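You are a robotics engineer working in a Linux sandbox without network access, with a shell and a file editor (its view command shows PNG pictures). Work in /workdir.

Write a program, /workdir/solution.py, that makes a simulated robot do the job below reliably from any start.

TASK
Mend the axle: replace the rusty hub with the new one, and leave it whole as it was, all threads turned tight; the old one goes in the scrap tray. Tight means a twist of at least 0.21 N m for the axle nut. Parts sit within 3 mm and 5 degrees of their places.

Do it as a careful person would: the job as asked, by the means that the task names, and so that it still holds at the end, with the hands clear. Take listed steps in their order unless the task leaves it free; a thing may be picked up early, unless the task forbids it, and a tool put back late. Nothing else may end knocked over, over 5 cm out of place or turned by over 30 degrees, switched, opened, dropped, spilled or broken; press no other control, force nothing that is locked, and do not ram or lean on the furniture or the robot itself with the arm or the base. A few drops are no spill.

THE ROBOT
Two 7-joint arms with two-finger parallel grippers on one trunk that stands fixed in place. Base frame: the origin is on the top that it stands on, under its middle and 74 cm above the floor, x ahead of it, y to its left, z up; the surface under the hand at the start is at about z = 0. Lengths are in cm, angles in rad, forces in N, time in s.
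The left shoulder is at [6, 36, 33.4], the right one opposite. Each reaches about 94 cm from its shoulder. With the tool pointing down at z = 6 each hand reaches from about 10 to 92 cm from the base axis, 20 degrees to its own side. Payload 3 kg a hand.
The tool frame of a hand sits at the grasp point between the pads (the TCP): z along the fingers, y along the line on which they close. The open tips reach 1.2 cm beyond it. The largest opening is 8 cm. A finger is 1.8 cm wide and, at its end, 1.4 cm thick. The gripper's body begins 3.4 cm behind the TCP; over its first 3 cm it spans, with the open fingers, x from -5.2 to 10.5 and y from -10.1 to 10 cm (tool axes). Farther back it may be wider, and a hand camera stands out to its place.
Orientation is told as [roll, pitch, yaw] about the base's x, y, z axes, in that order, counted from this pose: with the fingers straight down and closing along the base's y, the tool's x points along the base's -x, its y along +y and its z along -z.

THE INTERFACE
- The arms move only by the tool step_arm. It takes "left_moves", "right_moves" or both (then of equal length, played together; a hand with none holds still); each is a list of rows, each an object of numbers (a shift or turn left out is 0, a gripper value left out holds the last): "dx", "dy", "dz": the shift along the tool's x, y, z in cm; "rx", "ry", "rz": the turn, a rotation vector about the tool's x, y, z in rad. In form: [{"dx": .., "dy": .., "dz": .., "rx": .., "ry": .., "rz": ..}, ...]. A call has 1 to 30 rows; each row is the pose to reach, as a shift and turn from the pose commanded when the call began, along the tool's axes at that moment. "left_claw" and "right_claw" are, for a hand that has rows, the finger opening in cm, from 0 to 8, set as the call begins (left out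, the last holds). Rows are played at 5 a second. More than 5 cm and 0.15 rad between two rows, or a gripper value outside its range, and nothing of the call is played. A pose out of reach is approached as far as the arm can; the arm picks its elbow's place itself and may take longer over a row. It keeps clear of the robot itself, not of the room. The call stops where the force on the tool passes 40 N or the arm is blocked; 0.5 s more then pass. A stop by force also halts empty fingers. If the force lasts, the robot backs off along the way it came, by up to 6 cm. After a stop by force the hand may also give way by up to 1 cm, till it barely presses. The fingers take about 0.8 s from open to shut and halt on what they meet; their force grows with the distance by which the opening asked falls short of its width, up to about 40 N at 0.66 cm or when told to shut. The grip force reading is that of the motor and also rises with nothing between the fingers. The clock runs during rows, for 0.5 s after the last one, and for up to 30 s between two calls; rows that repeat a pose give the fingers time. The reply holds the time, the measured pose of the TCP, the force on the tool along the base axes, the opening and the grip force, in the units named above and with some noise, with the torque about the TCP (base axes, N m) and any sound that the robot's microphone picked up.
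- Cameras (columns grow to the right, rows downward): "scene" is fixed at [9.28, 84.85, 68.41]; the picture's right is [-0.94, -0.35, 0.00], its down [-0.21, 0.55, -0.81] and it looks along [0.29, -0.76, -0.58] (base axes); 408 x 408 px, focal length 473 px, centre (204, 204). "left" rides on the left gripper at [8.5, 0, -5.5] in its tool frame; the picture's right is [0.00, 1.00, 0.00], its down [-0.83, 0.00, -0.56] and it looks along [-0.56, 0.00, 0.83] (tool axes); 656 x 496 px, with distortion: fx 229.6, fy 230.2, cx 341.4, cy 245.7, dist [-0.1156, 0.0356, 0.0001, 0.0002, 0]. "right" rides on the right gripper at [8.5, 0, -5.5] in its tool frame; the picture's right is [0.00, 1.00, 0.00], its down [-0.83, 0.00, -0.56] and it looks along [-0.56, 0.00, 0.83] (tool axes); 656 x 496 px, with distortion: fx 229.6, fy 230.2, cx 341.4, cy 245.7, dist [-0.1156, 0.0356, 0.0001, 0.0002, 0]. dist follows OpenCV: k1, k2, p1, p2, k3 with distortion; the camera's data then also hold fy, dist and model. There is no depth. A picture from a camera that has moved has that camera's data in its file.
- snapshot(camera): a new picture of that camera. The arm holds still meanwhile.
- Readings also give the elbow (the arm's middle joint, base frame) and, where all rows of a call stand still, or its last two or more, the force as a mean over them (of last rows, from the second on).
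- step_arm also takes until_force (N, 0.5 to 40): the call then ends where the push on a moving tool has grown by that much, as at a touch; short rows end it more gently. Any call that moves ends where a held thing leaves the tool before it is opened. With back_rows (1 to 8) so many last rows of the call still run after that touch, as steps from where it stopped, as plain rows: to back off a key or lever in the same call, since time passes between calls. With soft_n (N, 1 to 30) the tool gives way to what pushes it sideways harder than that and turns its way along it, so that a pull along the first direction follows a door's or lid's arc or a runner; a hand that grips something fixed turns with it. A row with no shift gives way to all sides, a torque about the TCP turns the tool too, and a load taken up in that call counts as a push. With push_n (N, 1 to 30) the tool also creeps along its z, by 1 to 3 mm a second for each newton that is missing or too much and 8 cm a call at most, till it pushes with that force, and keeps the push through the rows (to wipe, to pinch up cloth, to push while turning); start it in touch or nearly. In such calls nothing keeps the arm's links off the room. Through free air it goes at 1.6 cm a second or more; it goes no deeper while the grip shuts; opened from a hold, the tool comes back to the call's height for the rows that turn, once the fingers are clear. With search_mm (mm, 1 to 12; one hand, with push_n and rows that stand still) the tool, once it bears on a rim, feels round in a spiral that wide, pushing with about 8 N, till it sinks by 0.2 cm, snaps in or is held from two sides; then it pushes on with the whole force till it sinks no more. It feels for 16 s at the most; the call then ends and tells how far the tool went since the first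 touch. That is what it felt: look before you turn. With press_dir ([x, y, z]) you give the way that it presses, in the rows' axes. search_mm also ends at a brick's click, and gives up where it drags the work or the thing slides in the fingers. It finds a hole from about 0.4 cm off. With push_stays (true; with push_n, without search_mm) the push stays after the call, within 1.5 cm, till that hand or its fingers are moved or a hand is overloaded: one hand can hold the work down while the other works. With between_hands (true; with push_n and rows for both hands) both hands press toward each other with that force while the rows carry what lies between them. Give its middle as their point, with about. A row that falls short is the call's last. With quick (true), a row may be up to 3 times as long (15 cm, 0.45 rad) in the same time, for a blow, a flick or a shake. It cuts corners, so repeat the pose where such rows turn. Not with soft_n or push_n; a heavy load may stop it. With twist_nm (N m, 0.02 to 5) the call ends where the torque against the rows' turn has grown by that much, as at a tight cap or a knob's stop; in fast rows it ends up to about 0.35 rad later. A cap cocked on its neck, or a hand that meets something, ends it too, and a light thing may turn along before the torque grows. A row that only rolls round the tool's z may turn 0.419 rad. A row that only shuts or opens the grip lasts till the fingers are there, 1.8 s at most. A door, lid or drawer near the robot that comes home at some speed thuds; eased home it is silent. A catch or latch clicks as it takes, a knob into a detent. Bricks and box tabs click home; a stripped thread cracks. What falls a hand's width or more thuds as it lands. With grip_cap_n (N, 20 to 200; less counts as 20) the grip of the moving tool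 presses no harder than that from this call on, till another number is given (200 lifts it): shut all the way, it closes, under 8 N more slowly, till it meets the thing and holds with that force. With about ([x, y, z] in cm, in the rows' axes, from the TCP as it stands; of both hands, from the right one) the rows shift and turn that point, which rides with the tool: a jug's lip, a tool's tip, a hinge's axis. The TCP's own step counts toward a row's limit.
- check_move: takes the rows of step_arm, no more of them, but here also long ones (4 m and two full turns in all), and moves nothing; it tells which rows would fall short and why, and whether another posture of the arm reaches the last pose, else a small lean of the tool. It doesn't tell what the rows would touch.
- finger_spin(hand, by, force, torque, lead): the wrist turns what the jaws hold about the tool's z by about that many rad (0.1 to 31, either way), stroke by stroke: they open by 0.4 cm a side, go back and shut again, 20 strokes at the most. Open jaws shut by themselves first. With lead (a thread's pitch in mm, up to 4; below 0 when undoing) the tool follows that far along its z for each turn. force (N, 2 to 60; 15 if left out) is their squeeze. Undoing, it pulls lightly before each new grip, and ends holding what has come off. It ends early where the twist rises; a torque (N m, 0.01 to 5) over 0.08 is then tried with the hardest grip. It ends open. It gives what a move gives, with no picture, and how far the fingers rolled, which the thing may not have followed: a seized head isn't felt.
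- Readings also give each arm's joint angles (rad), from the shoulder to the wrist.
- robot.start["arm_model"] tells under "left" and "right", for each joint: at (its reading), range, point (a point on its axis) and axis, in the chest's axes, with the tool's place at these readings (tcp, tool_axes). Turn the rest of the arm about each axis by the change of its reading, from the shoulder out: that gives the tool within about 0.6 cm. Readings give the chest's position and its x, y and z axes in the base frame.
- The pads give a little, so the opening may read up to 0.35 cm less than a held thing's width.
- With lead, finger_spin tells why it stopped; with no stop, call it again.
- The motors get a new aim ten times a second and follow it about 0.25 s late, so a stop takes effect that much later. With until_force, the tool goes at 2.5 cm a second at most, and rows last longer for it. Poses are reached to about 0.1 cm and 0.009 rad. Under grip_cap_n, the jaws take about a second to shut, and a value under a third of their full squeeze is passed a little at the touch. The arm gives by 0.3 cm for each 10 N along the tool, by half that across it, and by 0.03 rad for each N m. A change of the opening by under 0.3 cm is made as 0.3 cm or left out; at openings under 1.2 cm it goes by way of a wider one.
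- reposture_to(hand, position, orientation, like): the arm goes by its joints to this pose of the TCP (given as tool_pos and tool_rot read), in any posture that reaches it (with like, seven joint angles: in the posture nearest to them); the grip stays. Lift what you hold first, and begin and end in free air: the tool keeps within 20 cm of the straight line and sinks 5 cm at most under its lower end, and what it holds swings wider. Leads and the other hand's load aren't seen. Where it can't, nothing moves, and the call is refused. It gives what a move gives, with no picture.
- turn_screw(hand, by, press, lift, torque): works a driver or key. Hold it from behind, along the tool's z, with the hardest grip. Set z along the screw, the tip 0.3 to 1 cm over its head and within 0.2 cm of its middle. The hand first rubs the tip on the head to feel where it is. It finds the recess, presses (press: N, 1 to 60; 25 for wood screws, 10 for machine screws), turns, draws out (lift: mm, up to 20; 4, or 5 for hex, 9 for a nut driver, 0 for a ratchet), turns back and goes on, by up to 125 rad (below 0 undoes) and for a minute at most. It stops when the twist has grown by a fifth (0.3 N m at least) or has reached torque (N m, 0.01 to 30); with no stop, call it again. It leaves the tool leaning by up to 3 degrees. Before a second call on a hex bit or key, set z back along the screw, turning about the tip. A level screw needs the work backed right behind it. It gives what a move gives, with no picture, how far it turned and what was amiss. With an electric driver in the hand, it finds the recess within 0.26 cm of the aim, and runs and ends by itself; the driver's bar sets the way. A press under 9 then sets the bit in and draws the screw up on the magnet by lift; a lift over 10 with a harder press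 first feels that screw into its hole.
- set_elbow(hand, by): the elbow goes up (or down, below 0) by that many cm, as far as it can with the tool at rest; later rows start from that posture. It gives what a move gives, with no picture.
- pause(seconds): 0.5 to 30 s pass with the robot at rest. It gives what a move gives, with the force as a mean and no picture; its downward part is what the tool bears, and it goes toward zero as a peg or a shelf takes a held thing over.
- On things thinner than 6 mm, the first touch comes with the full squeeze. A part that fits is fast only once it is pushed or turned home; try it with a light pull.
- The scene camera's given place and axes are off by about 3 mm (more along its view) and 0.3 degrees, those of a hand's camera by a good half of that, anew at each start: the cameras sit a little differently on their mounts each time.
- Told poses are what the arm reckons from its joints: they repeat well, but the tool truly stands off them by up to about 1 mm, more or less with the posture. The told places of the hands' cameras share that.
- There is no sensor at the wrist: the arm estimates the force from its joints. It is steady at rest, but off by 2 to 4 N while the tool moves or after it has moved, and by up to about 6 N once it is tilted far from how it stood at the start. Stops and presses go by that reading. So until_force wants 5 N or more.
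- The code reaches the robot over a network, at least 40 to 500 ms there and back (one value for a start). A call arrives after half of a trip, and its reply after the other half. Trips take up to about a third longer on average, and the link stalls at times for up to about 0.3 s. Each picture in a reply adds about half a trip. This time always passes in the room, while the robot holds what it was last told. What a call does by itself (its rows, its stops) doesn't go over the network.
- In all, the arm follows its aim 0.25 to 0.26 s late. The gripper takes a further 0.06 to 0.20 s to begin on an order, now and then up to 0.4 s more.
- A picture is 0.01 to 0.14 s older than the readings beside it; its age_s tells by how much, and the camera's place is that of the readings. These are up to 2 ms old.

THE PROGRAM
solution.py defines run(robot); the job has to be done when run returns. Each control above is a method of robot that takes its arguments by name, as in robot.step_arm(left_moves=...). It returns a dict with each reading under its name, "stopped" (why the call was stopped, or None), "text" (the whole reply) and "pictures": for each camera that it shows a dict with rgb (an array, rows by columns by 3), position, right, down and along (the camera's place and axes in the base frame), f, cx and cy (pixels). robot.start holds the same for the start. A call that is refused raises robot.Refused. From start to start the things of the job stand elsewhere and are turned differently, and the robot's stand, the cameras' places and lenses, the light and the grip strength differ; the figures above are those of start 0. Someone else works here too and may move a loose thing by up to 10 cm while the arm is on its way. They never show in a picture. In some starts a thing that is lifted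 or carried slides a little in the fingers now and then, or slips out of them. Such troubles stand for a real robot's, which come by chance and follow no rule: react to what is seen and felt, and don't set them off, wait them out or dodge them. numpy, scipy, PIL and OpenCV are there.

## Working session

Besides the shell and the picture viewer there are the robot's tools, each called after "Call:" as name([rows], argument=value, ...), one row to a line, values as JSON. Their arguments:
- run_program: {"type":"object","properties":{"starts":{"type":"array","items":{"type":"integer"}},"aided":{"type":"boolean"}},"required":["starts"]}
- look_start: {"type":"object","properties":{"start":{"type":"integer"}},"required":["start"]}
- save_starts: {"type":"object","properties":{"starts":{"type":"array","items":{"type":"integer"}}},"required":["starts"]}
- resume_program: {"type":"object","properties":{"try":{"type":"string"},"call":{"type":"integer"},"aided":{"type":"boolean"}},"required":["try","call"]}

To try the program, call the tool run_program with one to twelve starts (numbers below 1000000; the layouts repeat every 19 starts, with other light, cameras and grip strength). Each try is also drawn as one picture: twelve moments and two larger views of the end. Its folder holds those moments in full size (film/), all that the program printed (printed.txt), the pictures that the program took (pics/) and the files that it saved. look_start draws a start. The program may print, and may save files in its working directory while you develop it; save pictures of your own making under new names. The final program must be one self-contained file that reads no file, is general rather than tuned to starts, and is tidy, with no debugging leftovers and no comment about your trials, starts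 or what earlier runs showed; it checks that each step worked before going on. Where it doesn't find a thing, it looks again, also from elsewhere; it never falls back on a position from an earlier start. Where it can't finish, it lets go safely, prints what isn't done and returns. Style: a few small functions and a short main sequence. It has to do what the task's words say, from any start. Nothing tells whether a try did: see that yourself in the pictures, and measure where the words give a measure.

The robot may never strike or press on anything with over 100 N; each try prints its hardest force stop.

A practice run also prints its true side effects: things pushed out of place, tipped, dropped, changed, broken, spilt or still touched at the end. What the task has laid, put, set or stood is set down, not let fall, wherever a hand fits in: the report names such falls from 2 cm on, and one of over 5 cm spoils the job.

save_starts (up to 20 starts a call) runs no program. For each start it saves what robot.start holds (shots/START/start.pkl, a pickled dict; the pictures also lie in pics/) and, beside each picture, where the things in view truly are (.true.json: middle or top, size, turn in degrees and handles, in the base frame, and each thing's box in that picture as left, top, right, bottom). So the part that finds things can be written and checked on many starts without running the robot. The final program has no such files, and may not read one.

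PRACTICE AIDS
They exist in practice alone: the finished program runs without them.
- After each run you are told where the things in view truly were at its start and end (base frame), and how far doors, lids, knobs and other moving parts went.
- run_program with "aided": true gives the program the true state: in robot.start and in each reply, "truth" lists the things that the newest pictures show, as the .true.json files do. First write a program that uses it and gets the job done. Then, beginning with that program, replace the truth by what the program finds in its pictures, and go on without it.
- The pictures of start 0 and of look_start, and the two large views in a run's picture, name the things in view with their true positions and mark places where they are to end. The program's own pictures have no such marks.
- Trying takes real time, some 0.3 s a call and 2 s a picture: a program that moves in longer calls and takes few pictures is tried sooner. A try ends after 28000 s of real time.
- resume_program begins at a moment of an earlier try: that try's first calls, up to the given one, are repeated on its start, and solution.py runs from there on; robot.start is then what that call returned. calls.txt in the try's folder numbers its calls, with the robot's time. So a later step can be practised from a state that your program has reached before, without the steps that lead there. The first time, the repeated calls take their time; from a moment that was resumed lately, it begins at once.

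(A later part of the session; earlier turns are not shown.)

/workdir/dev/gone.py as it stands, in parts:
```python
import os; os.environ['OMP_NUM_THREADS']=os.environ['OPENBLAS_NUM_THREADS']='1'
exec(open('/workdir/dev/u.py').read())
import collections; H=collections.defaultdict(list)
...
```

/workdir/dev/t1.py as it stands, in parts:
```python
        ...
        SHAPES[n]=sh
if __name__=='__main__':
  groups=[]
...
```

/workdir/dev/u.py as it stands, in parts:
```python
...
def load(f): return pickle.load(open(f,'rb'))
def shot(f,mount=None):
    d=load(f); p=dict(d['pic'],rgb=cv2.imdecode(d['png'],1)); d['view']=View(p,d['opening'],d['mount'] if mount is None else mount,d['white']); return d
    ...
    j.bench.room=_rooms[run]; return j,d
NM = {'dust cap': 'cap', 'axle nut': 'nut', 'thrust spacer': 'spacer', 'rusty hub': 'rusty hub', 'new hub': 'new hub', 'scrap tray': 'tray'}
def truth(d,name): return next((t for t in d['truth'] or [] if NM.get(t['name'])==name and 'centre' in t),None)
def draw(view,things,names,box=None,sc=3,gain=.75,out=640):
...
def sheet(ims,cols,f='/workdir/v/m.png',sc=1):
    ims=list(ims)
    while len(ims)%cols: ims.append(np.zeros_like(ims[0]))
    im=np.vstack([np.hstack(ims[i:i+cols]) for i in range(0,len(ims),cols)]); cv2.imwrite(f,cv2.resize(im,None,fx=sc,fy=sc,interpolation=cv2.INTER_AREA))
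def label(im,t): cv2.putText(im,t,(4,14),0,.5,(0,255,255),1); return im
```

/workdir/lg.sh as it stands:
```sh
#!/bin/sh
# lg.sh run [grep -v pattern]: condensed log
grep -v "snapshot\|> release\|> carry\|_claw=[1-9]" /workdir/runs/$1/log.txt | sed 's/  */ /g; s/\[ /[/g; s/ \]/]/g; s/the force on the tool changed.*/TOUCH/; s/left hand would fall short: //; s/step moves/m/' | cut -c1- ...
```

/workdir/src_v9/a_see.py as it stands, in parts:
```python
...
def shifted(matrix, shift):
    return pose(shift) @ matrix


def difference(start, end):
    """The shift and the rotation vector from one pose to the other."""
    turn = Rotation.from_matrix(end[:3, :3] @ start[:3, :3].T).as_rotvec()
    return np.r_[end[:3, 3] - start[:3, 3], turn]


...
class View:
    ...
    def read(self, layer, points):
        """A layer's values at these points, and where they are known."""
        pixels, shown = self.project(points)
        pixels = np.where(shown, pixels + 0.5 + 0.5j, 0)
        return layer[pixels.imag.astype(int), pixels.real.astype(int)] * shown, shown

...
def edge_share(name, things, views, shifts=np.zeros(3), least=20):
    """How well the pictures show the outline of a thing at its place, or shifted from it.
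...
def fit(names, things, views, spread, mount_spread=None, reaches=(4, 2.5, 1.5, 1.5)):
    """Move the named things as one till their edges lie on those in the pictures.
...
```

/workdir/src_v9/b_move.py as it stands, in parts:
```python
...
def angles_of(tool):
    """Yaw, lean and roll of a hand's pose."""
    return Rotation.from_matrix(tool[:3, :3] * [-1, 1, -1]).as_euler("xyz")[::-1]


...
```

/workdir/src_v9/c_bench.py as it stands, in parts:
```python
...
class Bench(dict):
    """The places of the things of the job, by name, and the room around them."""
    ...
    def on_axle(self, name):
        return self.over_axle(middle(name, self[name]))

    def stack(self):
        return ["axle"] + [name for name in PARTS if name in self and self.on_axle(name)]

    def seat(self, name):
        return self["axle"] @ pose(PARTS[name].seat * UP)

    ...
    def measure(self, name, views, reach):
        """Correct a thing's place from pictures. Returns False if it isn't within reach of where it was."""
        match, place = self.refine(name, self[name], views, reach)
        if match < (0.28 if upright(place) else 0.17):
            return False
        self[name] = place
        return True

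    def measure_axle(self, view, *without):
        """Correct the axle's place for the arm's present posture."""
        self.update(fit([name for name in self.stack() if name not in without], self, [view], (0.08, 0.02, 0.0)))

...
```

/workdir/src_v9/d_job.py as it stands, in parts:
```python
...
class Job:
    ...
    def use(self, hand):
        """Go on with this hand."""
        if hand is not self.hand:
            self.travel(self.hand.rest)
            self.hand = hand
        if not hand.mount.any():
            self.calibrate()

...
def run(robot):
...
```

```bash
cd /workdir && for r in runs/04[5679]_start*; do [ -f $r/log.txt ] && echo $(basename $r) $(grep -m1 "axle \[.*\] \[.*\] \[" $r/log.txt | sed 's/  */ /g; s/\[ /[/g; s/ \]/]/g' | cut -d' ' -f5-) "|" $(grep "fing.*rose to" $r/log.txt | head -1 | sed 's/  */ /g; s/\[ /[/g; s/ \]/]/g' | sed 's/.*orque=0.4//; s/ F .*//'); done
cat > /tmp/t.py <<'E'
exec(open('/workdir/dev/u.py').read())
ims=[]
for n in (268,272,299,329,357):
    d=shot(f'/workdir/runs/049_start220/v{n:03d}.pkl'); th=d['things']
    ims.append(label(draw(d['view'],th,['axle','new hub','spacer','nut'],sc=1.6,out=500),str(n)))
fs=sorted(glob.glob('/workdir/runs/049_start220/v*.pkl'))
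cal=[f for f in fs if 'calibrate' in load(f)['stack'] and load(f)['side']=='left']
print(cal)
after=load(fs[fs.index(cal[-1])+1])
for f in cal:
    d=shot(f,after['mount']); ims.append(label(draw(d['view'],after['things'],['axle','rusty hub','cap'],sc=1.6,out=500),f[-7:]))
sheet(ims,4)
E
python /tmp/t.py
```

```text
045_start153 [29.92 8.99 -0.08] [0.05 0.03 -0.08] [0.06 0.03 0.41 -0. -0. -0.] | [29.9 9. 13.62] [0. -0. -2.89]
045_start154 [34.96 9.07 -0.08] [0.19 0.09 -0.08] [-0.15 0.05 -0.07 0.01 -0. -0.] | [35. 9.05 13.57] [0. -0.01 -2.85]
045_start156 [35.08 3.99 -0.03] [-0.03 0.19 -0.03] [-0.03 0.17 0.19 0. -0. 0.] | [35.06 4.04 14.03] [0.04 0.01 -2.93]
045_start157 [27.55 6.38 0.05] [0.15 0. 0.05] [-0.15 -0.06 0.27 -0. -0. 0.] | [27.62 6.36 13.84] [0.01 -0. 3.07]
045_start162 [34.99 4.02 -0.07] [-0.05 0.11 -0.07] [-0.06 0.15 -0.12 0. 0. -0.] | [34.9 4.02 13.75] [0. 0.01 -2.78]
045_start164 [35.01 13.88 -0.02] [0.13 -0.13 -0.02] [0.14 -0.14 0.06 0. -0. -0.] | [34.92 13.93 13.73] [-0.04 -0.01 -2.93]
045_start165 [35.01 8.93 -0.01] [0.15 0.29 -0.01] [-0.14 -0.02 -0.01 -0. -0. -0.] | [35.02 8.96 13.63] [0. -0.01 -1.05]
045_start166 [34.98 8.97 -0.01] [0.13 0.12 -0.01] [-0.17 0.04 0.43 0. -0. -0.] | [35.04 8.98 13.57] [0. -0. -2.69]
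045_start167 [34.96 4. 0.02] [0.15 0.01 0.02] [-0.07 -0.09 -0.36 0. -0. 0.] | [34.96 4. 13.66] [0. -0.01 -2.59]
045_start168 [35.01 9.01 -0.02] [-0.08 -0.07 -0.02] [0.18 0.08 -0.08 0. -0. 0.] |
045_start169 [34.96 3.97 -0.05] [0.15 0.1 -0.05] [-0.05 0.1 0.02 0. -0. 0.] | [34.95 3.97 13.77] [-0. -0.02 -2.5]
045_start170 [30.04 4. -0.01] [0.05 0.08 -0.01] [0.03 -0.06 0.11 -0. -0. 0.] | [29.93 3.99 13.82] [0.01 0.01 3.08]
046_start152 [35. 14.03 -0.02] [-0.09 -0.06 -0.02] [0.09 0.06 0.06 0. 0. -0.] | [35.04 13.99 13.6] [0. -0. -2.93]
046_start155 [29.97 9.05 -0.01] [0.03 0.25 -0.01] [-0.19 0.09 -0.05 -0. -0. 0.] | [29.91 9. 13.76] [0.01 0.01 -3.02]
046_start158 [30.06 9.02 -0.02] [-0.14 -0.12 -0.02] [0.23 0.01 0.19 -0. -0. 0.] | [29.99 9.02 13.63] [0. 0.01 -2.96]
046_start159 [29.91 9.05 -0.05] [0.18 0.06 -0.05] [-0.09 -0.02 -0.15 0. -0. -0.] | [30.03 9.01 13.78] [0. -0.01 -2.92]
046_start160 [34.96 13.92 0.] [0.04 0.07 0.] [0.06 -0.06 0.06 -0. -0. -0.] | [35.04 13.98 13.56] [0. -0. -2.92]
046_start161 [30. 19.02 -0.01] [0.29 -0.08 -0.01] [0.09 -0.18 0.01 0. -0. 0.] | [29.97 18.96 13.76] [-0. 0.01 1.21]
046_start163 [35.12 13.98 0.05] [-0.01 0.26 0.05] [-0.12 0.16 -0.04 -0. -0. -0.] | [35.13 13.98 13.72] [-0. 0. -2.89]
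046_start176 [27.49 6.46 -0.07] [0.02 -0.04 -0.07] [0.12 0.01 -0.01 0. -0. 0.] | [27.5 6.45 13.65] [0.01 0. 3.08]
046_start183 [35.01 14.01 0.] [-0.01 0.11 0.] [0.01 0.05 -0.08 -0. -0. 0.] | [35. 13.98 13.67] [-0.01 0.01 -2.9]
046_start185 [35.05 8.98 -0.03] [0.05 -0.06 -0.03] [0.24 -0.06 0.44 0. -0. -0.] | [34.96 9. 13.85] [-0.03 0. -2.96]
046_start187 [34.89 8.95 -0.07] [-0.1 0.14 -0.07] [0.06 0.12 -0.15 -0. -0. -0.] | [34.95 8.97 13.63] [0. -0. -2.79]
046_start188 [35.02 3.94 -0.08] [0.18 -0.24 -0.08] [0.1 -0.22 0.27 0. -0. 0.] | [35.04 4. 13.59] [-0. 0. -3.1]
047_start200 [35.01 4.07 -0.02] [0.02 -0.07 -0.02] [0.05 -0.04 0.22 -0. -0. -0.] | [35.06 4.03 13.81] [0.01 0.01 -2.91]
047_start201 [34.99 14. 0.03] [0.05 0.08 0.03] [-0.1 0.07 0.07 0. -0. -0.] | [35.05 13.95 13.76] [0. 0. -2.86]
047_start202 [35. 14.07 0.02] [0.02 -0.02 0.02] [0.07 0.02 0.4 0. -0. 0.] | [34.99 14.01 13.54] [0. 0.01 -2.64]
047_start203 [35. 9.05 -0.03] [0.18 -0.03 -0.03] [0.04 -0.09 -0.47 0. -0. -0.] | [34.97 9. 13.76] [0. -0.01 -2.53]
047_start204 [34.99 8.93 -0.01] [-0.07 -0.02 -0.01] [0.14 0.02 0.05 -0. -0. -0.] | [34.98 9.02 13.8] [0.01 0.01 -2.95]
047_start205 [34.99 3.99 -0.05] [-0.05 0.14 -0.05] [0.12 0.02 0.04 -0. -0. 0.] | [34.83 4. 13.87] [0. -0.01 -3.05]
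047_start206 [35.02 8.92 -0.11] [0.19 0.09 -0.11] [-0.1 -0.04 0.05 0. -0. 0.] | [35.02 8.93 13.55] [0. 0.01 -2.95]
047_start207 [35.05 4.01 0.02] [0.03 -0.11 0.02] [-0.02 0. 0.18 0. 0. -0.] | [35.09 4. 13.77] [0. -0. -3.05]
047_start208 [29.97 4.03 0.] [0.05 0.04 0.] [-0.01 0.02 -0.05 0. -0. -0.] | [29.99 4. 13.56] [0. 0.01 -3.03]
047_start209 [35.11 13.99 0.06] [0.26 0.09 0.06] [-0.16 -0.07 -0. 0. -0. 0.] | [35.07 13.91 13.6] [0.01 0.01 -1.64]
047_start210 [30.02 9.07 -0.04] [-0.02 -0.04 -0.04] [-0.02 0.02 -0.14 0. 0. -0.] | [30.03 9.01 13.67] [0. -0.01 -3.05]
047_start211 [34.95 9.02 -0.01] [0.15 0.03 -0.01] [0.06 0.07 -0.13 0. -0. 0.] | [35.04 9.01 13.71] [-0. -0.01 -2.89]
049_start220 [34.76 14.08 -0.03] [0.3 -0.11 -0.03] [-0.06 -0.18 -0.09 0. -0. 0.] | [35.06 14.04 14.05] [-0. -0. -2.66]
049_start221 [34.99 14.02 0.02] [0.13 0.17 0.02] [-0.16 -0.1 0.11 -0. -0. 0.] | [34.92 13.99 14.09] [0. 0. -2.92]
['/workdir/runs/049_start220/v018.pkl', '/workdir/runs/049_start220/v020.pkl', '/workdir/runs/049_start220/v023.pkl', '/workdir/runs/049_start220/v025.pkl', '/workdir/runs/049_start220/v027.pkl']
```

View /workdir/v/m.png

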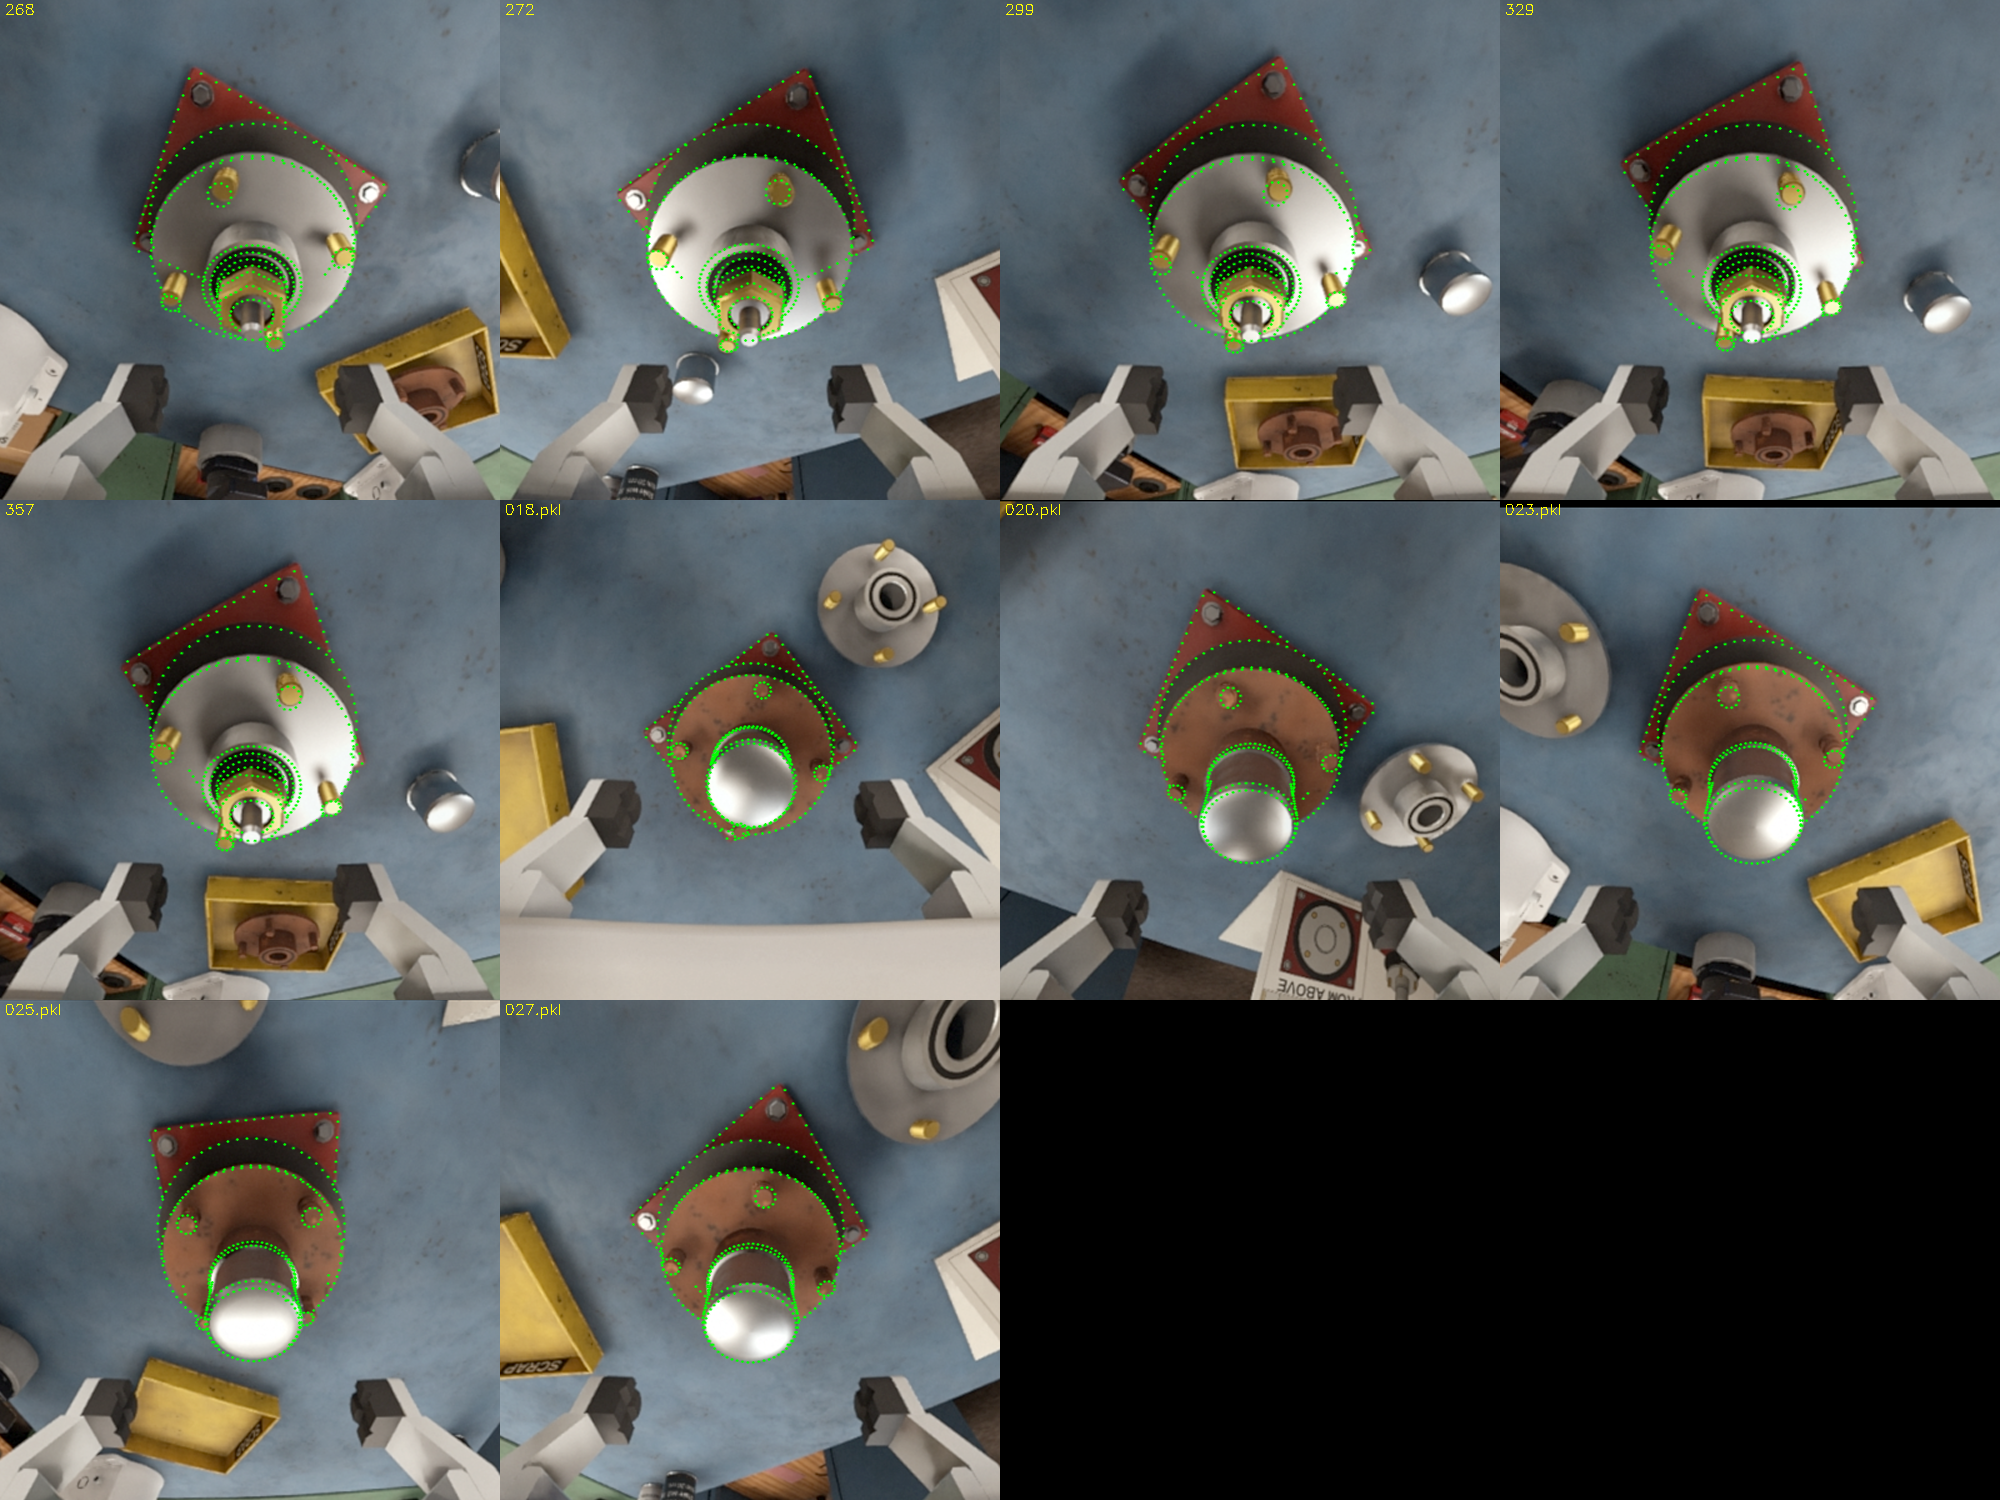

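```bash
cd /workdir && nproc && cat > /tmp/cal.py <<'E'
exec(open('/workdir/dev/u.py').read())
from multiprocessing import Pool
import re
AX={0:(35,14),1:(30,9),2:(30,9),3:(30,9),4:(35,4),5:(27.6,6.4),6:(30,9),7:(30,9),8:(35,14),9:(30,19),10:(35,4),11:(35,14),12:(35,14),13:(35,9),14:(35,9),15:(35,4),16:(35,9),17:(35,4),18:(30,4)}
def one(run):
    fs=sorted(glob.glob(run+'/v*.pkl')); out=[]
    ds=[(f,load(f)) for f in fs]
    for side in ('left','right'):
        cal=[f for f,d in ds if 'calibrate' in d['stack'] and d.get('side')==side][:5]
        if len(cal)<5: continue
        mount=np.zeros(6); sh=[shot(f,mount) for f in cal]; views=[d['view'] for d in sh]
        b=Bench(sh[0]['things']); a=b['axle'][:3,3]
        cands=np.array([(35,14),(30,9),(35,4),(27.57,6.38),(30,19),(35,9),(30,4)]); true=cands[np.linalg.norm(cands-a[:2],axis=1).argmin()]
        rng=np.random.default_rng(1); res=[]
        for k in range(3):
            t=rng.uniform(0,6.28); off=np.zeros(3) if k==0 else np.r_[true-a[:2]+0.7*np.array([np.cos(t),np.sin(t)]),0]
            bb=Bench({n:shifted(p,off) if n in b.stack() else p for n,p in b.items()}); r=[]
            for reaches in REACHES:
                mount[:]=0
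                pl=fit(bb.stack(),bb,views,(0.5,0.07,0.0),[0.17]*3+[0.003]*3,reaches)
                r.append((np.linalg.norm(pl['axle'][:2,3]-true),min(edge_share('axle',bb|pl,[v]) for v in views)))
            res.append(r)
        out.append((run[-12:],side,np.linalg.norm(a[:2]-true),np.array(res)))
    return out
REACHES=[(4,2.5,1.5,1.5),(9,6,4,2.5,1.5,1.5),(7,7,4,4,2.5,1.5,1.5),(12,8,6,4,2.5,1.5,1.5)]
if __name__=='__main__':
    runs=[r for r in sorted(glob.glob('/workdir/runs/04[5679]_start*'))]
    with Pool(4) as p: R=sum(p.map(one,runs),[])
    E=np.array([r[3] for r in R])
    for k in range(3): print('start',k,'mean',E[:,k,:,0].mean(0),'max',E[:,k,:,0].max(0),'n>0.17',(E[:,k,:,0]>0.17).sum(0),'min edge',E[:,k,:,1].min(0))
    for r in R:
        if r[3][0,:,0].max()>0.13 or r[3][:,1:,0].max()>0.17: print(r[0],r[1],round(r[2],2),r[3][:,:,0].ravel(),r[3][0,:,1])
    print(len(R),'initial error max',max(r[2] for r in R))
E
time OMP_NUM_THREADS=1 python /tmp/cal.py
```

```text
2
start 0 mean [0.07 0.07 0.07 0.07] max [0.25 0.15 0.15 0.15] n>0.17 [1 0 0 0] min edge [0.54 0.59 0.59 0.59]
start 1 mean [0.52 0.07 0.07 0.07] max [0.69 0.15 0.15 0.15] n>0.17 [57  0  0  0] min edge [0.14 0.59 0.59 0.59]
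start 2 mean [0.52 0.07 0.07 0.07] max [0.74 0.15 0.15 0.15] n>0.17 [57  0  0  0] min edge [0.16 0.59 0.59 0.59]
045_start165 right 0.06 [0.15 0.15 0.15 0.15 0.61 0.15 0.15 0.15 0.57 0.15 0.15 0.15] [0.69 0.69 0.69 0.69]
047_start200 right 0.07 [0.15 0.15 0.15 0.15 0.49 0.15 0.15 0.15 0.54 0.15 0.15 0.15] [0.73 0.73 0.73 0.73]
049_start220 left 0.57 [0.25 0.1  0.1  0.1  0.64 0.1  0.1  0.1  0.49 0.1  0.1  0.1 ] [0.54 0.67 0.67 0.67]
049_start220 right 0.21 [0.13 0.13 0.13 0.13 0.69 0.13 0.13 0.13 0.46 0.13 0.13 0.13] [0.68 0.68 0.68 0.68]
57 initial error max 0.5726971963109027
real	6m9.797s
user	11m44.792s
sys	0m2.155s
```

```bash
cd /workdir && ls runs/048_start221/pics | head -6; ls runs/048_start221/film; cat runs/048_start221/pics/$(ls runs/048_start221/pics | grep json | sed -n 8p); echo; cat > /tmp/p.py <<'E'
exec(open('/workdir/dev/u.py').read())
import json,os
run=sys.argv[1]
calls=[l.split() for l in open(f'/workdir/runs/{run}/calls.txt')]
snaps=[c for c in calls if c[3]=='snapshot']
js=sorted(glob.glob(f'/workdir/runs/{run}/pics/*.json')); js=[j for j in js if 'true' not in j and not os.path.basename(j).startswith('000')]
print(len(snaps),len(js))
for c,j in zip(snaps,js):
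    d=json.load(open(j)); r,dn,al=(np.array(d[k]) for k in ('right','down','along'))
    x=-0.83*dn-0.56*al; z=-0.56*dn+0.83*al; x/=np.linalg.norm(x); z/=np.linalg.norm(z)
    t=np.eye(4); t[:3,:3]=np.c_[x,r,z]; t[:3,3]=np.array(d['position'])-8.5*x+5.5*z
    if int(sys.argv[2])<=int(c[0])<=int(sys.argv[3]): print(c[0],c[1],os.path.basename(j),t[:3,3],angles_of(t))
E
python /tmp/p.py 048_start221 40 230; python /tmp/p.py 048_start220 190 265
```

```text
000_left.json
000_left.png
000_right.json
000_right.png
000_scene.json
000_scene.png
00_0s.png
01_21s.png
02_53s.png
03_74s.png
04_91s.png
05_290s.png
06_323s.png
07_383s.png
08_455s.png
09_541s.png
10_671s.png
11_804s.png
{"position": [26.15, 30.85, 45.4], "right": [0.2025, 0.9793, -0.0029], "down": [0.9793, -0.2025, -0.0016], "along": [-0.0022, -0.0025, -1.0], "f": 229.6, "cx": 341.4, "cy": 245.7, "fy": 230.2, "dist": [-0.1156, 0.0356, 0.0001, 0.0002, 0], "model": "radial", "age_s": 0.035}
56 56
41 74.0 050_left.json [48.49  0.03  4.27] [-0.59 -0.01 -0.  ]
46 80.7 056_left.json [48.51 -0.04  7.82] [-0.58  0.04 -0.  ]
50 86.2 061_left.json [35.   14.07 18.51] [-0.52 -0.    0.01]
53 91.6 065_left.json [34.93 14.12 13.87] [-0.01 -0.01  0.  ]
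67 302.5 082_left.json [ 44.12 -12.41   2.97] [-0.98 -0.    0.  ]
72 309.1 088_left.json [ 43.99 -12.51   4.95] [-0.97  0.    0.02]
79 327.7 096_left.json [35.07 13.89 18.47] [-0.78 -0.01  0.  ]
84 334.6 101_left.json [35.08 13.88 12.83] [-0.79 -0.    0.  ]
92 349.5 110_left.json [ 53.06 -12.     3.06] [-0.59 -0.01 -0.  ]
97 356.5 115_left.json [ 53.07 -12.01   4.42] [-0.58  0.01  0.  ]
103 379.2 122_right.json [34.98 14.09 21.21] [1.05 0.55 0.01]
105 382.7 125_right.json [34.99 14.08 21.24] [-0.15 -0.01  0.  ]
108 389.8 128_right.json [34.99 14.   21.17] [ 3.04 -0.    0.  ]
110 392.7 130_right.json [35.03 14.08 21.16] [ 2.05 -0.01  0.  ]
112 395.5 132_right.json [35.05 14.04 21.12] [ 1.05 -0.01  0.  ]
115 400.1 135_right.json [23.7  -7.31 21.97] [ 1.01  0.59 -0.  ]
116 400.3 136_right.json [23.7  -7.31 21.97] [ 1.01  0.59 -0.  ]
124 417.2 145_left.json [34.97 14.08 18.38] [-1.55  0.64 -0.01]
127 423.1 148_left.json [34.92 14.03 11.02] [-1.55  0.65  0.  ]
135 438.6 157_left.json [22.47 -9.47  6.59] [-0.98  0.64  0.  ]
140 445.0 162_left.json [22.51 -9.49  9.26] [-1.    0.65 -0.01]
146 462.5 169_right.json [23.9  -7.3  21.98] [1.02 0.6  0.  ]
147 462.7 170_right.json [23.9  -7.31 21.98] [1.02 0.6  0.  ]
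155 486.6 179_left.json [38.08 48.27  8.31] [ 1.15  0.64 -0.01]
158 490.7 182_left.json [38.21 48.52  4.82] [1.15 0.65 0.  ]
164 503.9 188_left.json [34.96 13.98 21.23] [-1.55  0.65  0.  ]
170 517.1 195_left.json [34.93 13.86 18.46] [-1.56  0.65  0.  ]
176 524.7 201_left.json [51.61 -9.17  6.3 ] [-0.68  0.06  0.01]
179 528.8 204_left.json [50.97 -0.66 26.  ] [-0.3   0.59 -0.  ]
182 534.0 207_left.json [50.98 -6.35 11.56] [-0.02 -0.   -0.  ]
185 536.8 210_left.json [52.59 -3.27 11.49] [-0.91 -0.01  0.  ]
189 542.5 215_left.json [58.71 -5.16 11.47] [-2.81 -0.    0.  ]
193 550.3 219_left.json [ 53.01 -11.95   4.09] [-1.37 -0.01  0.  ]
196 553.9 222_left.json [ 52.92 -11.97   1.49] [-1.37 -0.01  0.  ]
202 565.1 228_left.json [35.02 14.08 18.07] [-0.91 -0.01  0.  ]
208 578.5 235_left.json [34.96 13.89 18.92] [-0.91  0.   -0.  ]
212 584.1 239_left.json [ 44.02 -12.5    4.54] [ 0.06 -0.    0.  ]
214 586.7 241_left.json [ 44.   -12.46   1.47] [ 0.06 -0.01  0.  ]
220 597.0 247_left.json [34.91 14.06 17.93] [-0.54 -0.01 -0.  ]
230 765.8 260_left.json [34.96 14.05 18.61] [-2.74 -0.    0.  ]
74 74
191 531.0 217_left.json [34.63 14.1  17.98] [-0.71 -0.   -0.  ]
201 698.6 229_left.json [34.94 14.02 18.59] [-2.91  0.01 -0.  ]
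205 704.6 234_left.json [34.74 14.17 18.39] [-0.87 -0.   -0.  ]
208 709.2 237_left.json [34.64 14.16 13.6 ] [-0.81  0.   -0.  ]
218 917.0 250_left.json [34.73 14.24 17.8 ] [-0.32 -0.   -0.01]
228 1084.3 262_left.json [34.91 14.08 18.53] [-2.53  0.01 -0.  ]
232 1090.7 266_left.json [34.62 14.12 18.45] [-0.29 -0.    0.01]
235 1095.6 269_left.json [34.55 14.09 13.77] [-0.43 -0.   -0.  ]
240 1134.3 275_left.json [30.61 12.53 16.71] [-0.6  0.   0. ]
244 1139.3 279_left.json [36.61 12.62 26.01] [-0.65  0.6  -0.01]
247 1144.5 282_left.json [31.29 11.93 21.36] [ 0.55 -0.    0.  ]
250 1148.0 285_left.json [32.09 17.08 21.38] [-0.86 -0.    0.  ]
253 1152.2 288_left.json [38.48 15.53 21.42] [-2.76 -0.   -0.01]
257 1162.5 292_left.json [34.84 14.17 18.38] [-1.46 -0.    0.  ]
260 1167.3 295_left.json [34.91 14.29 13.59] [-1.32  0.   -0.  ]
```

```bash
cd /workdir && sed -n 168,180p runs/048_start221/calls.txt; ./lg.sh 049_start221 200 | awk '/> put_on spacer/{p=1} p' | head -8; python - <<'E'
import cv2,numpy as np
r='/workdir/runs/048_start221/'; q='/workdir/runs/048_start220/'
ims=[cv2.imread(f) for f in (r+'pics/195_left.png',r+'pics/201_left.png',r+'pics/204_left.png',r+'film/09_541s.png',q+'pics/269_left.png',q+'pics/275_left.png')]
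ims=[cv2.resize(i,(656,496)) for i in ims]
cv2.imwrite('/workdir/v/m.png',np.vstack([np.hstack(ims[:3]),np.hstack(ims[3:])]))
E
```

```text
168 514.5 s step_arm
169 517.0 s step_arm
170 517.1 s snapshot
171 518.6 s step_arm
172 518.8 s check_move
173 522.5 s step_arm
174 523.5 s step_arm
175 524.5 s step_arm
176 524.7 s snapshot
177 525.0 s check_move
178 528.6 s step_arm
179 528.8 s snapshot
180 530.0 s check_move
168 502.2 > put_on spacer 
168 502.2 > take spacer at [52.86 -12.02 0.45] yaw 11 tilt 0
171 508.4 m=18 [52.85 -12.01 4.08] [-0. 0.01 -0.6] F [1. 2. -1.] op 6.38 q [0.6 0.8 0.2 1.7 -0.3 0.7 0.4] 
172 508.4 measure spacer True m=0.74 at [52.88 -12.01 0.45] yaw 11 tilt 0
173 510.9 m=8 force=8 [52.91 -12. 1.37] [-0. 0.01 -0.6] F [2. 3. -1.] op 6.38 
174 510.9 measure spacer True m=0.78 at [52.88 -12.04 0.49] yaw 11 tilt 0
175 512.5 m=1 _claw=0 [52.91 -12. 1.37] [-0. 0.01 -0.59] F [1. 3. -3.] op 3.42 
176 513.7 m=3 [52.87 -11.99 2.9] [-0. 0.01 -0.59] F [1. 2. -2.] op 3.42 
```

View /workdir/v/m.png

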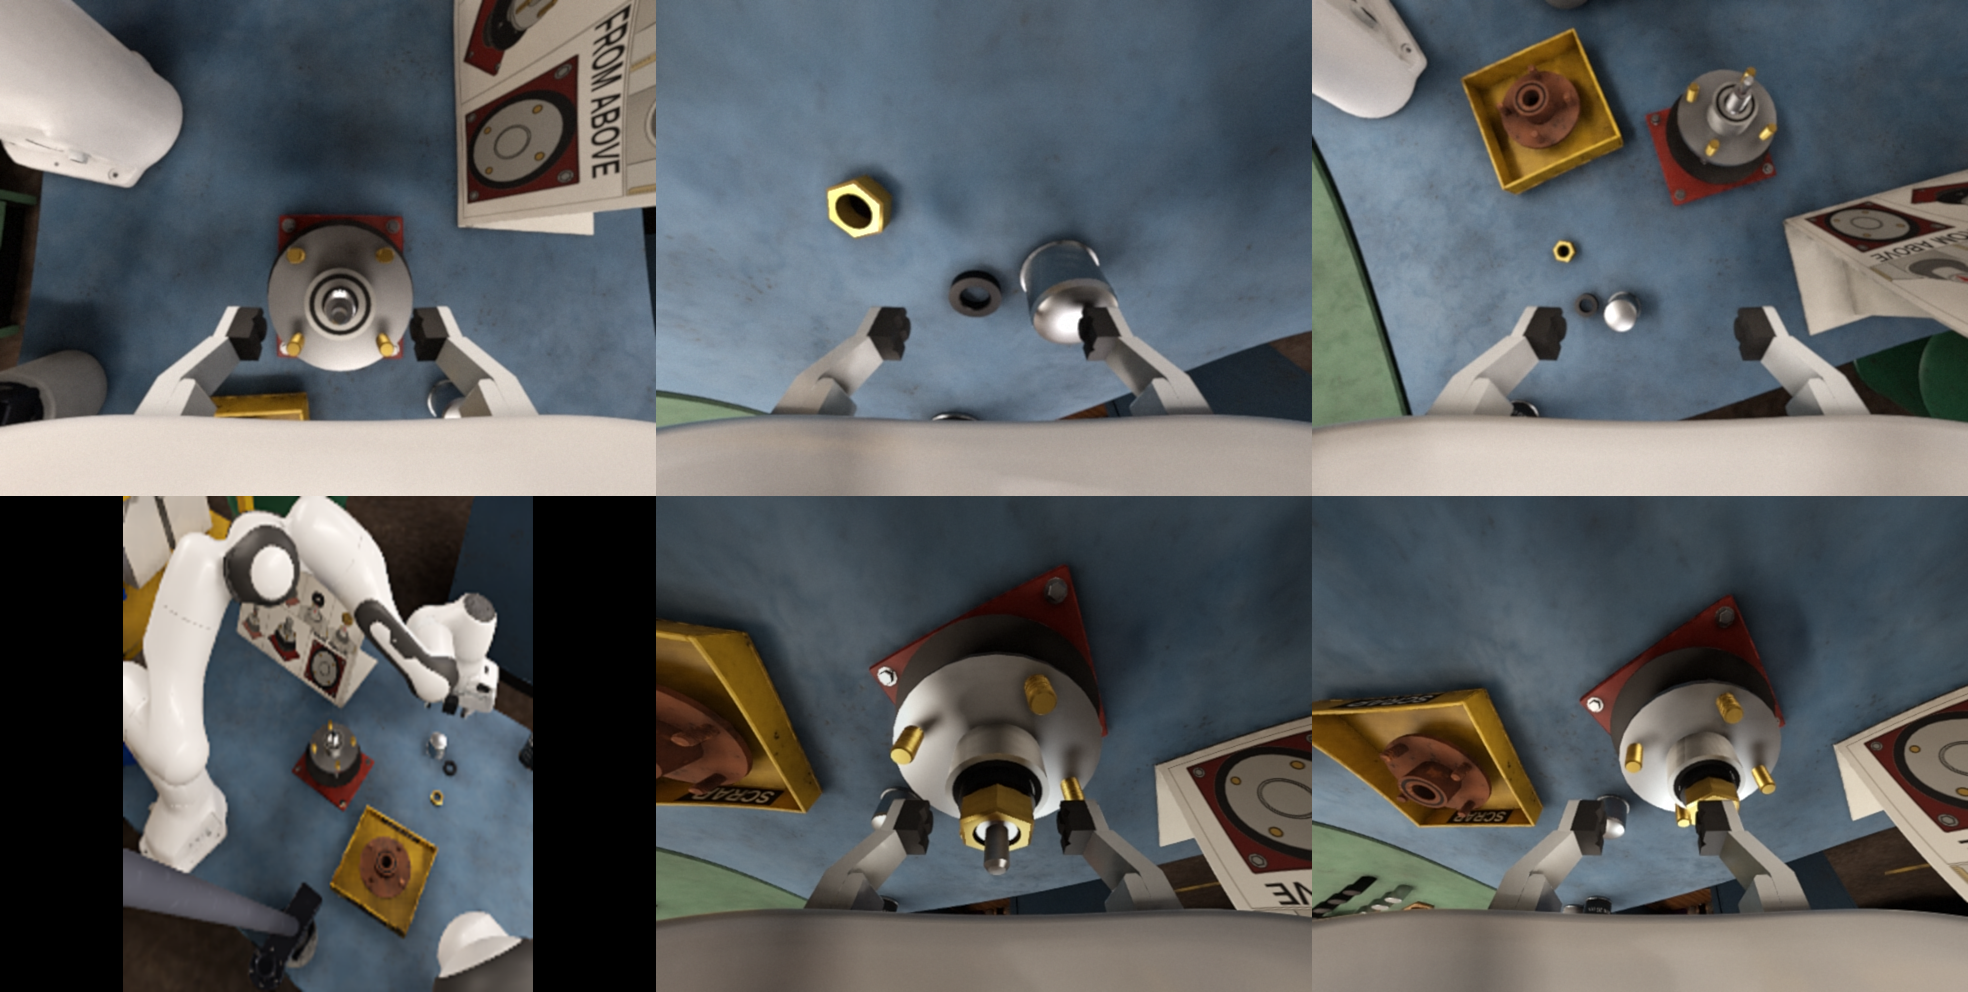

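```bash
cd /workdir && cat > /tmp/chk.py <<'E'
exec(open('/workdir/dev/u.py').read())
from multiprocessing import Pool
def one(run):
    out=[]
    for f in sorted(glob.glob(run+'/v*.pkl')):
        d=load(f)
        if d['stack']!=['put_on','check']: continue
        d=shot(f); name=d['who']; r=[]
        if not Bench(d['things']).on_axle(name): continue
        for mode in (0,1):
            b=Bench(d['things'])
            if mode: b.measure_axle(d['view'])
            ok=b.measure(name,[d['view']],1.0)
            r.append(np.linalg.norm(difference(b[name],b.seat(name))[:3]) if ok else 9)
        out.append((f[-21:],name,r))
    return out
if __name__=='__main__':
    with Pool(2) as p: R=sum(p.map(one,sorted(glob.glob('/workdir/runs/04[5679]_start*'))),[])
    for n in ('new hub','spacer','nut','cap'):
        E=np.array([r[2] for r in R if r[1]==n]); print(n,len(E),'mean',E.mean(0),'top',np.sort(E,0)[-5:].T.ravel())
    for r in R:
        if max(r[2])>0.24: print(r[0],r[1],np.array(r[2]))
E
time OMP_NUM_THREADS=1 python /tmp/chk.py
```

```text
new hub 37 mean [0.06 0.06] top [0.08 0.09 0.09 0.09 0.1  0.09 0.09 0.09 0.1  0.11]
spacer 37 mean [0.15 0.15] top [0.2  0.21 0.21 0.22 0.24 0.2  0.2  0.2  0.24 0.25]
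nut 40 mean [0.13 0.11] top [0.19 0.21 0.3  0.32 0.47 0.15 0.15 0.16 0.18 0.19]
cap 39 mean [0.16 0.16] top [0.29 0.3  0.3  0.34 0.35 0.29 0.32 0.33 0.33 0.35]
045_start162/v235.pkl spacer [0.24 0.24]
045_start162/v273.pkl cap [0.35 0.33]
045_start162/v291.pkl cap [0.24 0.35]
045_start165/v220.pkl cap [0.26 0.24]
046_start176/v175.pkl spacer [0.21 0.25]
046_start183/v242.pkl cap [0.29 0.28]
047_start200/v209.pkl cap [0.34 0.33]
047_start201/v284.pkl cap [0.25 0.26]
047_start202/v363.pkl cap [0.3  0.32]
049_start220/v268.pkl nut [0.3  0.05]
049_start220/v299.pkl nut [0.47 0.1 ]
049_start220/v329.pkl nut [0.32 0.07]
049_start220/v375.pkl cap [0.24 0.25]
049_start221/v228.pkl cap [0.3  0.29]
real	0m46.722s
user	1m26.749s
sys	0m2.118s
```

```bash
cd /workdir && sed -i 's/r.append(np.linalg.norm(difference(b\[name\],b.seat(name))\[:3\]) if ok else 9)/r.append(difference(b.seat(name),b[name])[:3] if ok else np.ones(3)*9)/' /tmp/chk.py && python - <<'E'
s=open('/tmp/chk.py').read(); i=s.index("    for n in ('new hub'")
open('/tmp/chk.py','w').write(s[:i]+"""    for n in ('new hub','spacer','nut','cap'):
        E=np.array([r[2][1] for r in R if r[1]==n]); print(n,'dz',np.sort(E[:,2]),'lateral max',np.hypot(*E[:,:2].T).max().round(2))
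""")
E
OMP_NUM_THREADS=1 python /tmp/chk.py; for r in 047_start200 047_start202 045_start162; do ./lg.sh $r 170 | awk '/> put_on cap/{p=1} p' | grep "push_n\|ush_n\|TOUCH\|measure cap\|< put\|grip cap"; echo; done
```

```text
new hub dz [-0.02 -0.02 -0.01  0.    0.01  0.01  0.01  0.01  0.01  0.02  0.02  0.03  0.03  0.03  0.03  0.03  0.03  0.04  0.04  0.04  0.04  0.04  0.05  0.05  0.05  0.05  0.05  0.06  0.06  0.06  0.06  0.07  0.07
  0.07  0.08  0.09  0.09] lateral max 0.09
spacer dz [-0.24 -0.2  -0.2  -0.19 -0.19 -0.19 -0.18 -0.18 -0.17 -0.17 -0.16 -0.16 -0.16 -0.15 -0.15 -0.15 -0.14 -0.14 -0.14 -0.14 -0.14 -0.13 -0.13 -0.12 -0.12 -0.11 -0.1  -0.09 -0.07 -0.06 -0.05 -0.05 -0.04
 -0.04 -0.03 -0.01  0.03] lateral max 0.14
nut dz [-0.05  0.01  0.02  0.02  0.02  0.03  0.03  0.03  0.04  0.04  0.04  0.05  0.05  0.06  0.06  0.06  0.07  0.07  0.08  0.08  0.08  0.08  0.09  0.09  0.09  0.09  0.11  0.11  0.12  0.12  0.12  0.12  0.13
  0.13  0.13  0.13  0.14  0.14  0.15  0.16] lateral max 0.12
cap dz [-0.34 -0.32 -0.31 -0.29 -0.27 -0.26 -0.25 -0.24 -0.22 -0.21 -0.21 -0.2  -0.2  -0.18 -0.16 -0.16 -0.16 -0.15 -0.15 -0.14 -0.13 -0.12 -0.11 -0.11 -0.1  -0.1  -0.1  -0.09 -0.09 -0.08 -0.07 -0.06 -0.06
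 -0.05 -0.03 -0.02 -0.01  0.01  0.03] lateral max 0.13
195 677.2 measure cap True m=0.75 at [51.54 -4.47 2.03] yaw -11 tilt 0
197 680.5 measure cap True m=0.71 at [51.54 -4.45 2.12] yaw -11 tilt 0
203 689.3 grip cap True e=0.74 change [0.07 0.02 -0.03 -0. 0. -0.] at [34.92 4.14 18.77] yaw -11 tilt 0
205 694.8 m=17 force=8 [35.05 3.9 14.31] [-0.01 -0. -0.98] F [0. -0. 2.] op 4.55 q [0.5 0. 0.3 2.6 0. 0.5 -0.2] TOUCH
206 697.0 m=8 ush_n=20 [35.05 3.93 14.2] [-0.01 -0.01 -0.98] F [-4. 4. 19.] op 4.55 heard: snap 
209 700.3 measure cap True m=0.67 at [35.05 4.01 13.39] yaw -11 tilt 0
209 700.3 < put_on cap False at [35.05 4.01 13.39] yaw -11 tilt 0 cpu 26
222 715.6 grip cap True e=0.72 change [0.07 0.07 -0.14 -0. 0.01 -0.] at [35. 4.17 18.9] yaw 34 tilt 1
224 721.0 m=17 force=8 [35.05 4.02 14.1] [0. -0.01 -0.2] F [1. -1. 0.] op 4.55 q [0.5 0. 0.4 2.6 -0. 0.5 0.7] TOUCH
225 723.2 m=8 ush_n=20 [35.05 3.99 13.98] [0. -0.01 -0.2] F [-4. 6. 21.] op 4.55 heard: snap 
228 726.5 measure cap True m=0.63 at [35.06 4.06 13.51] yaw 34 tilt 0
228 726.5 < put_on cap True at [35.06 4.06 13.51] yaw 34 tilt 0 cpu 27

349 1010.2 measure cap True m=0.75 at [48.5 -0.02 2.05] yaw 12 tilt 0
352 1014.6 measure cap True m=0.74 at [48.5 -0.05 2.13] yaw 12 tilt 0
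357 1022.2 grip cap True e=0.79 change [0.08 -0. -0.09 0. 0.01 -0.] at [34.99 14.16 18.73] yaw 33 tilt 0
359 1027.4 m=17 force=8 [35.07 14.02 14.17] [0. -0.01 -0.61] F [-0. 1. 1.] op 4.66 q [0.6 -0.1 0. 2.8 -0. 0.4 0.] TOUCH
360 1029.6 m=8 ush_n=20 [35.09 13.96 14.05] [0. -0.01 -0.61] F [-3. 3. 19.] op 4.66 heard: snap 
363 1032.4 measure cap True m=0.63 at [35.12 13.97 13.44] yaw 33 tilt 0
363 1032.4 < put_on cap True at [35.12 13.97 13.44] yaw 33 tilt 0 cpu 114

259 823.4 measure cap True m=0.74 at [50.03 -10.99 2.05] yaw -11 tilt 0
261 826.9 measure cap True m=0.70 at [50.01 -11.02 2.11] yaw -11 tilt 0
267 836.1 grip cap True e=0.85 change [0.02 0.09 0.02 -0.01 0. 0.] at [35.06 4.05 18.65] yaw -10 tilt 0
269 841.8 m=18 force=8 [35.05 3.94 14.26] [-0. -0. -0.97] F [2. -2. -0.] op 4.55 q [0.6 0. 0.3 2.6 -0. 0.5 -0.1] TOUCH
270 844.0 m=8 ush_n=20 [35.03 3.93 14.14] [0. -0. -0.97] F [-3. 4. 18.] op 4.55 heard: snap 
273 847.2 measure cap True m=0.69 at [35.07 3.94 13.36] yaw -10 tilt 0
273 847.2 < put_on cap False at [35.07 3.94 13.36] yaw -10 tilt 0 cpu 77
285 860.7 grip cap True e=0.77 change [0.08 -0. -0.08 -0. 0.02 0.] at [35.06 3.95 18.78] yaw -11 tilt 1
287 866.4 m=18 force=8 [35.11 3.93 14.14] [-0.01 -0.02 -0.97] F [2. -2. -0.] op 4.55 q [0.6 0. 0.3 2.6 0. 0.5 -0.1] TOUCH
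288 868.7 m=8 ush_n=20 [35.06 3.92 13.98] [-0. -0.02 -0.97] F [-4. 4. 19.] op 4.55 heard: snap 
291 871.8 measure cap True m=0.68 at [35.03 3.98 13.48] yaw -11 tilt 0
291 871.8 < put_on cap True at [35.03 3.98 13.48] yaw -11 tilt 0 cpu 78
```

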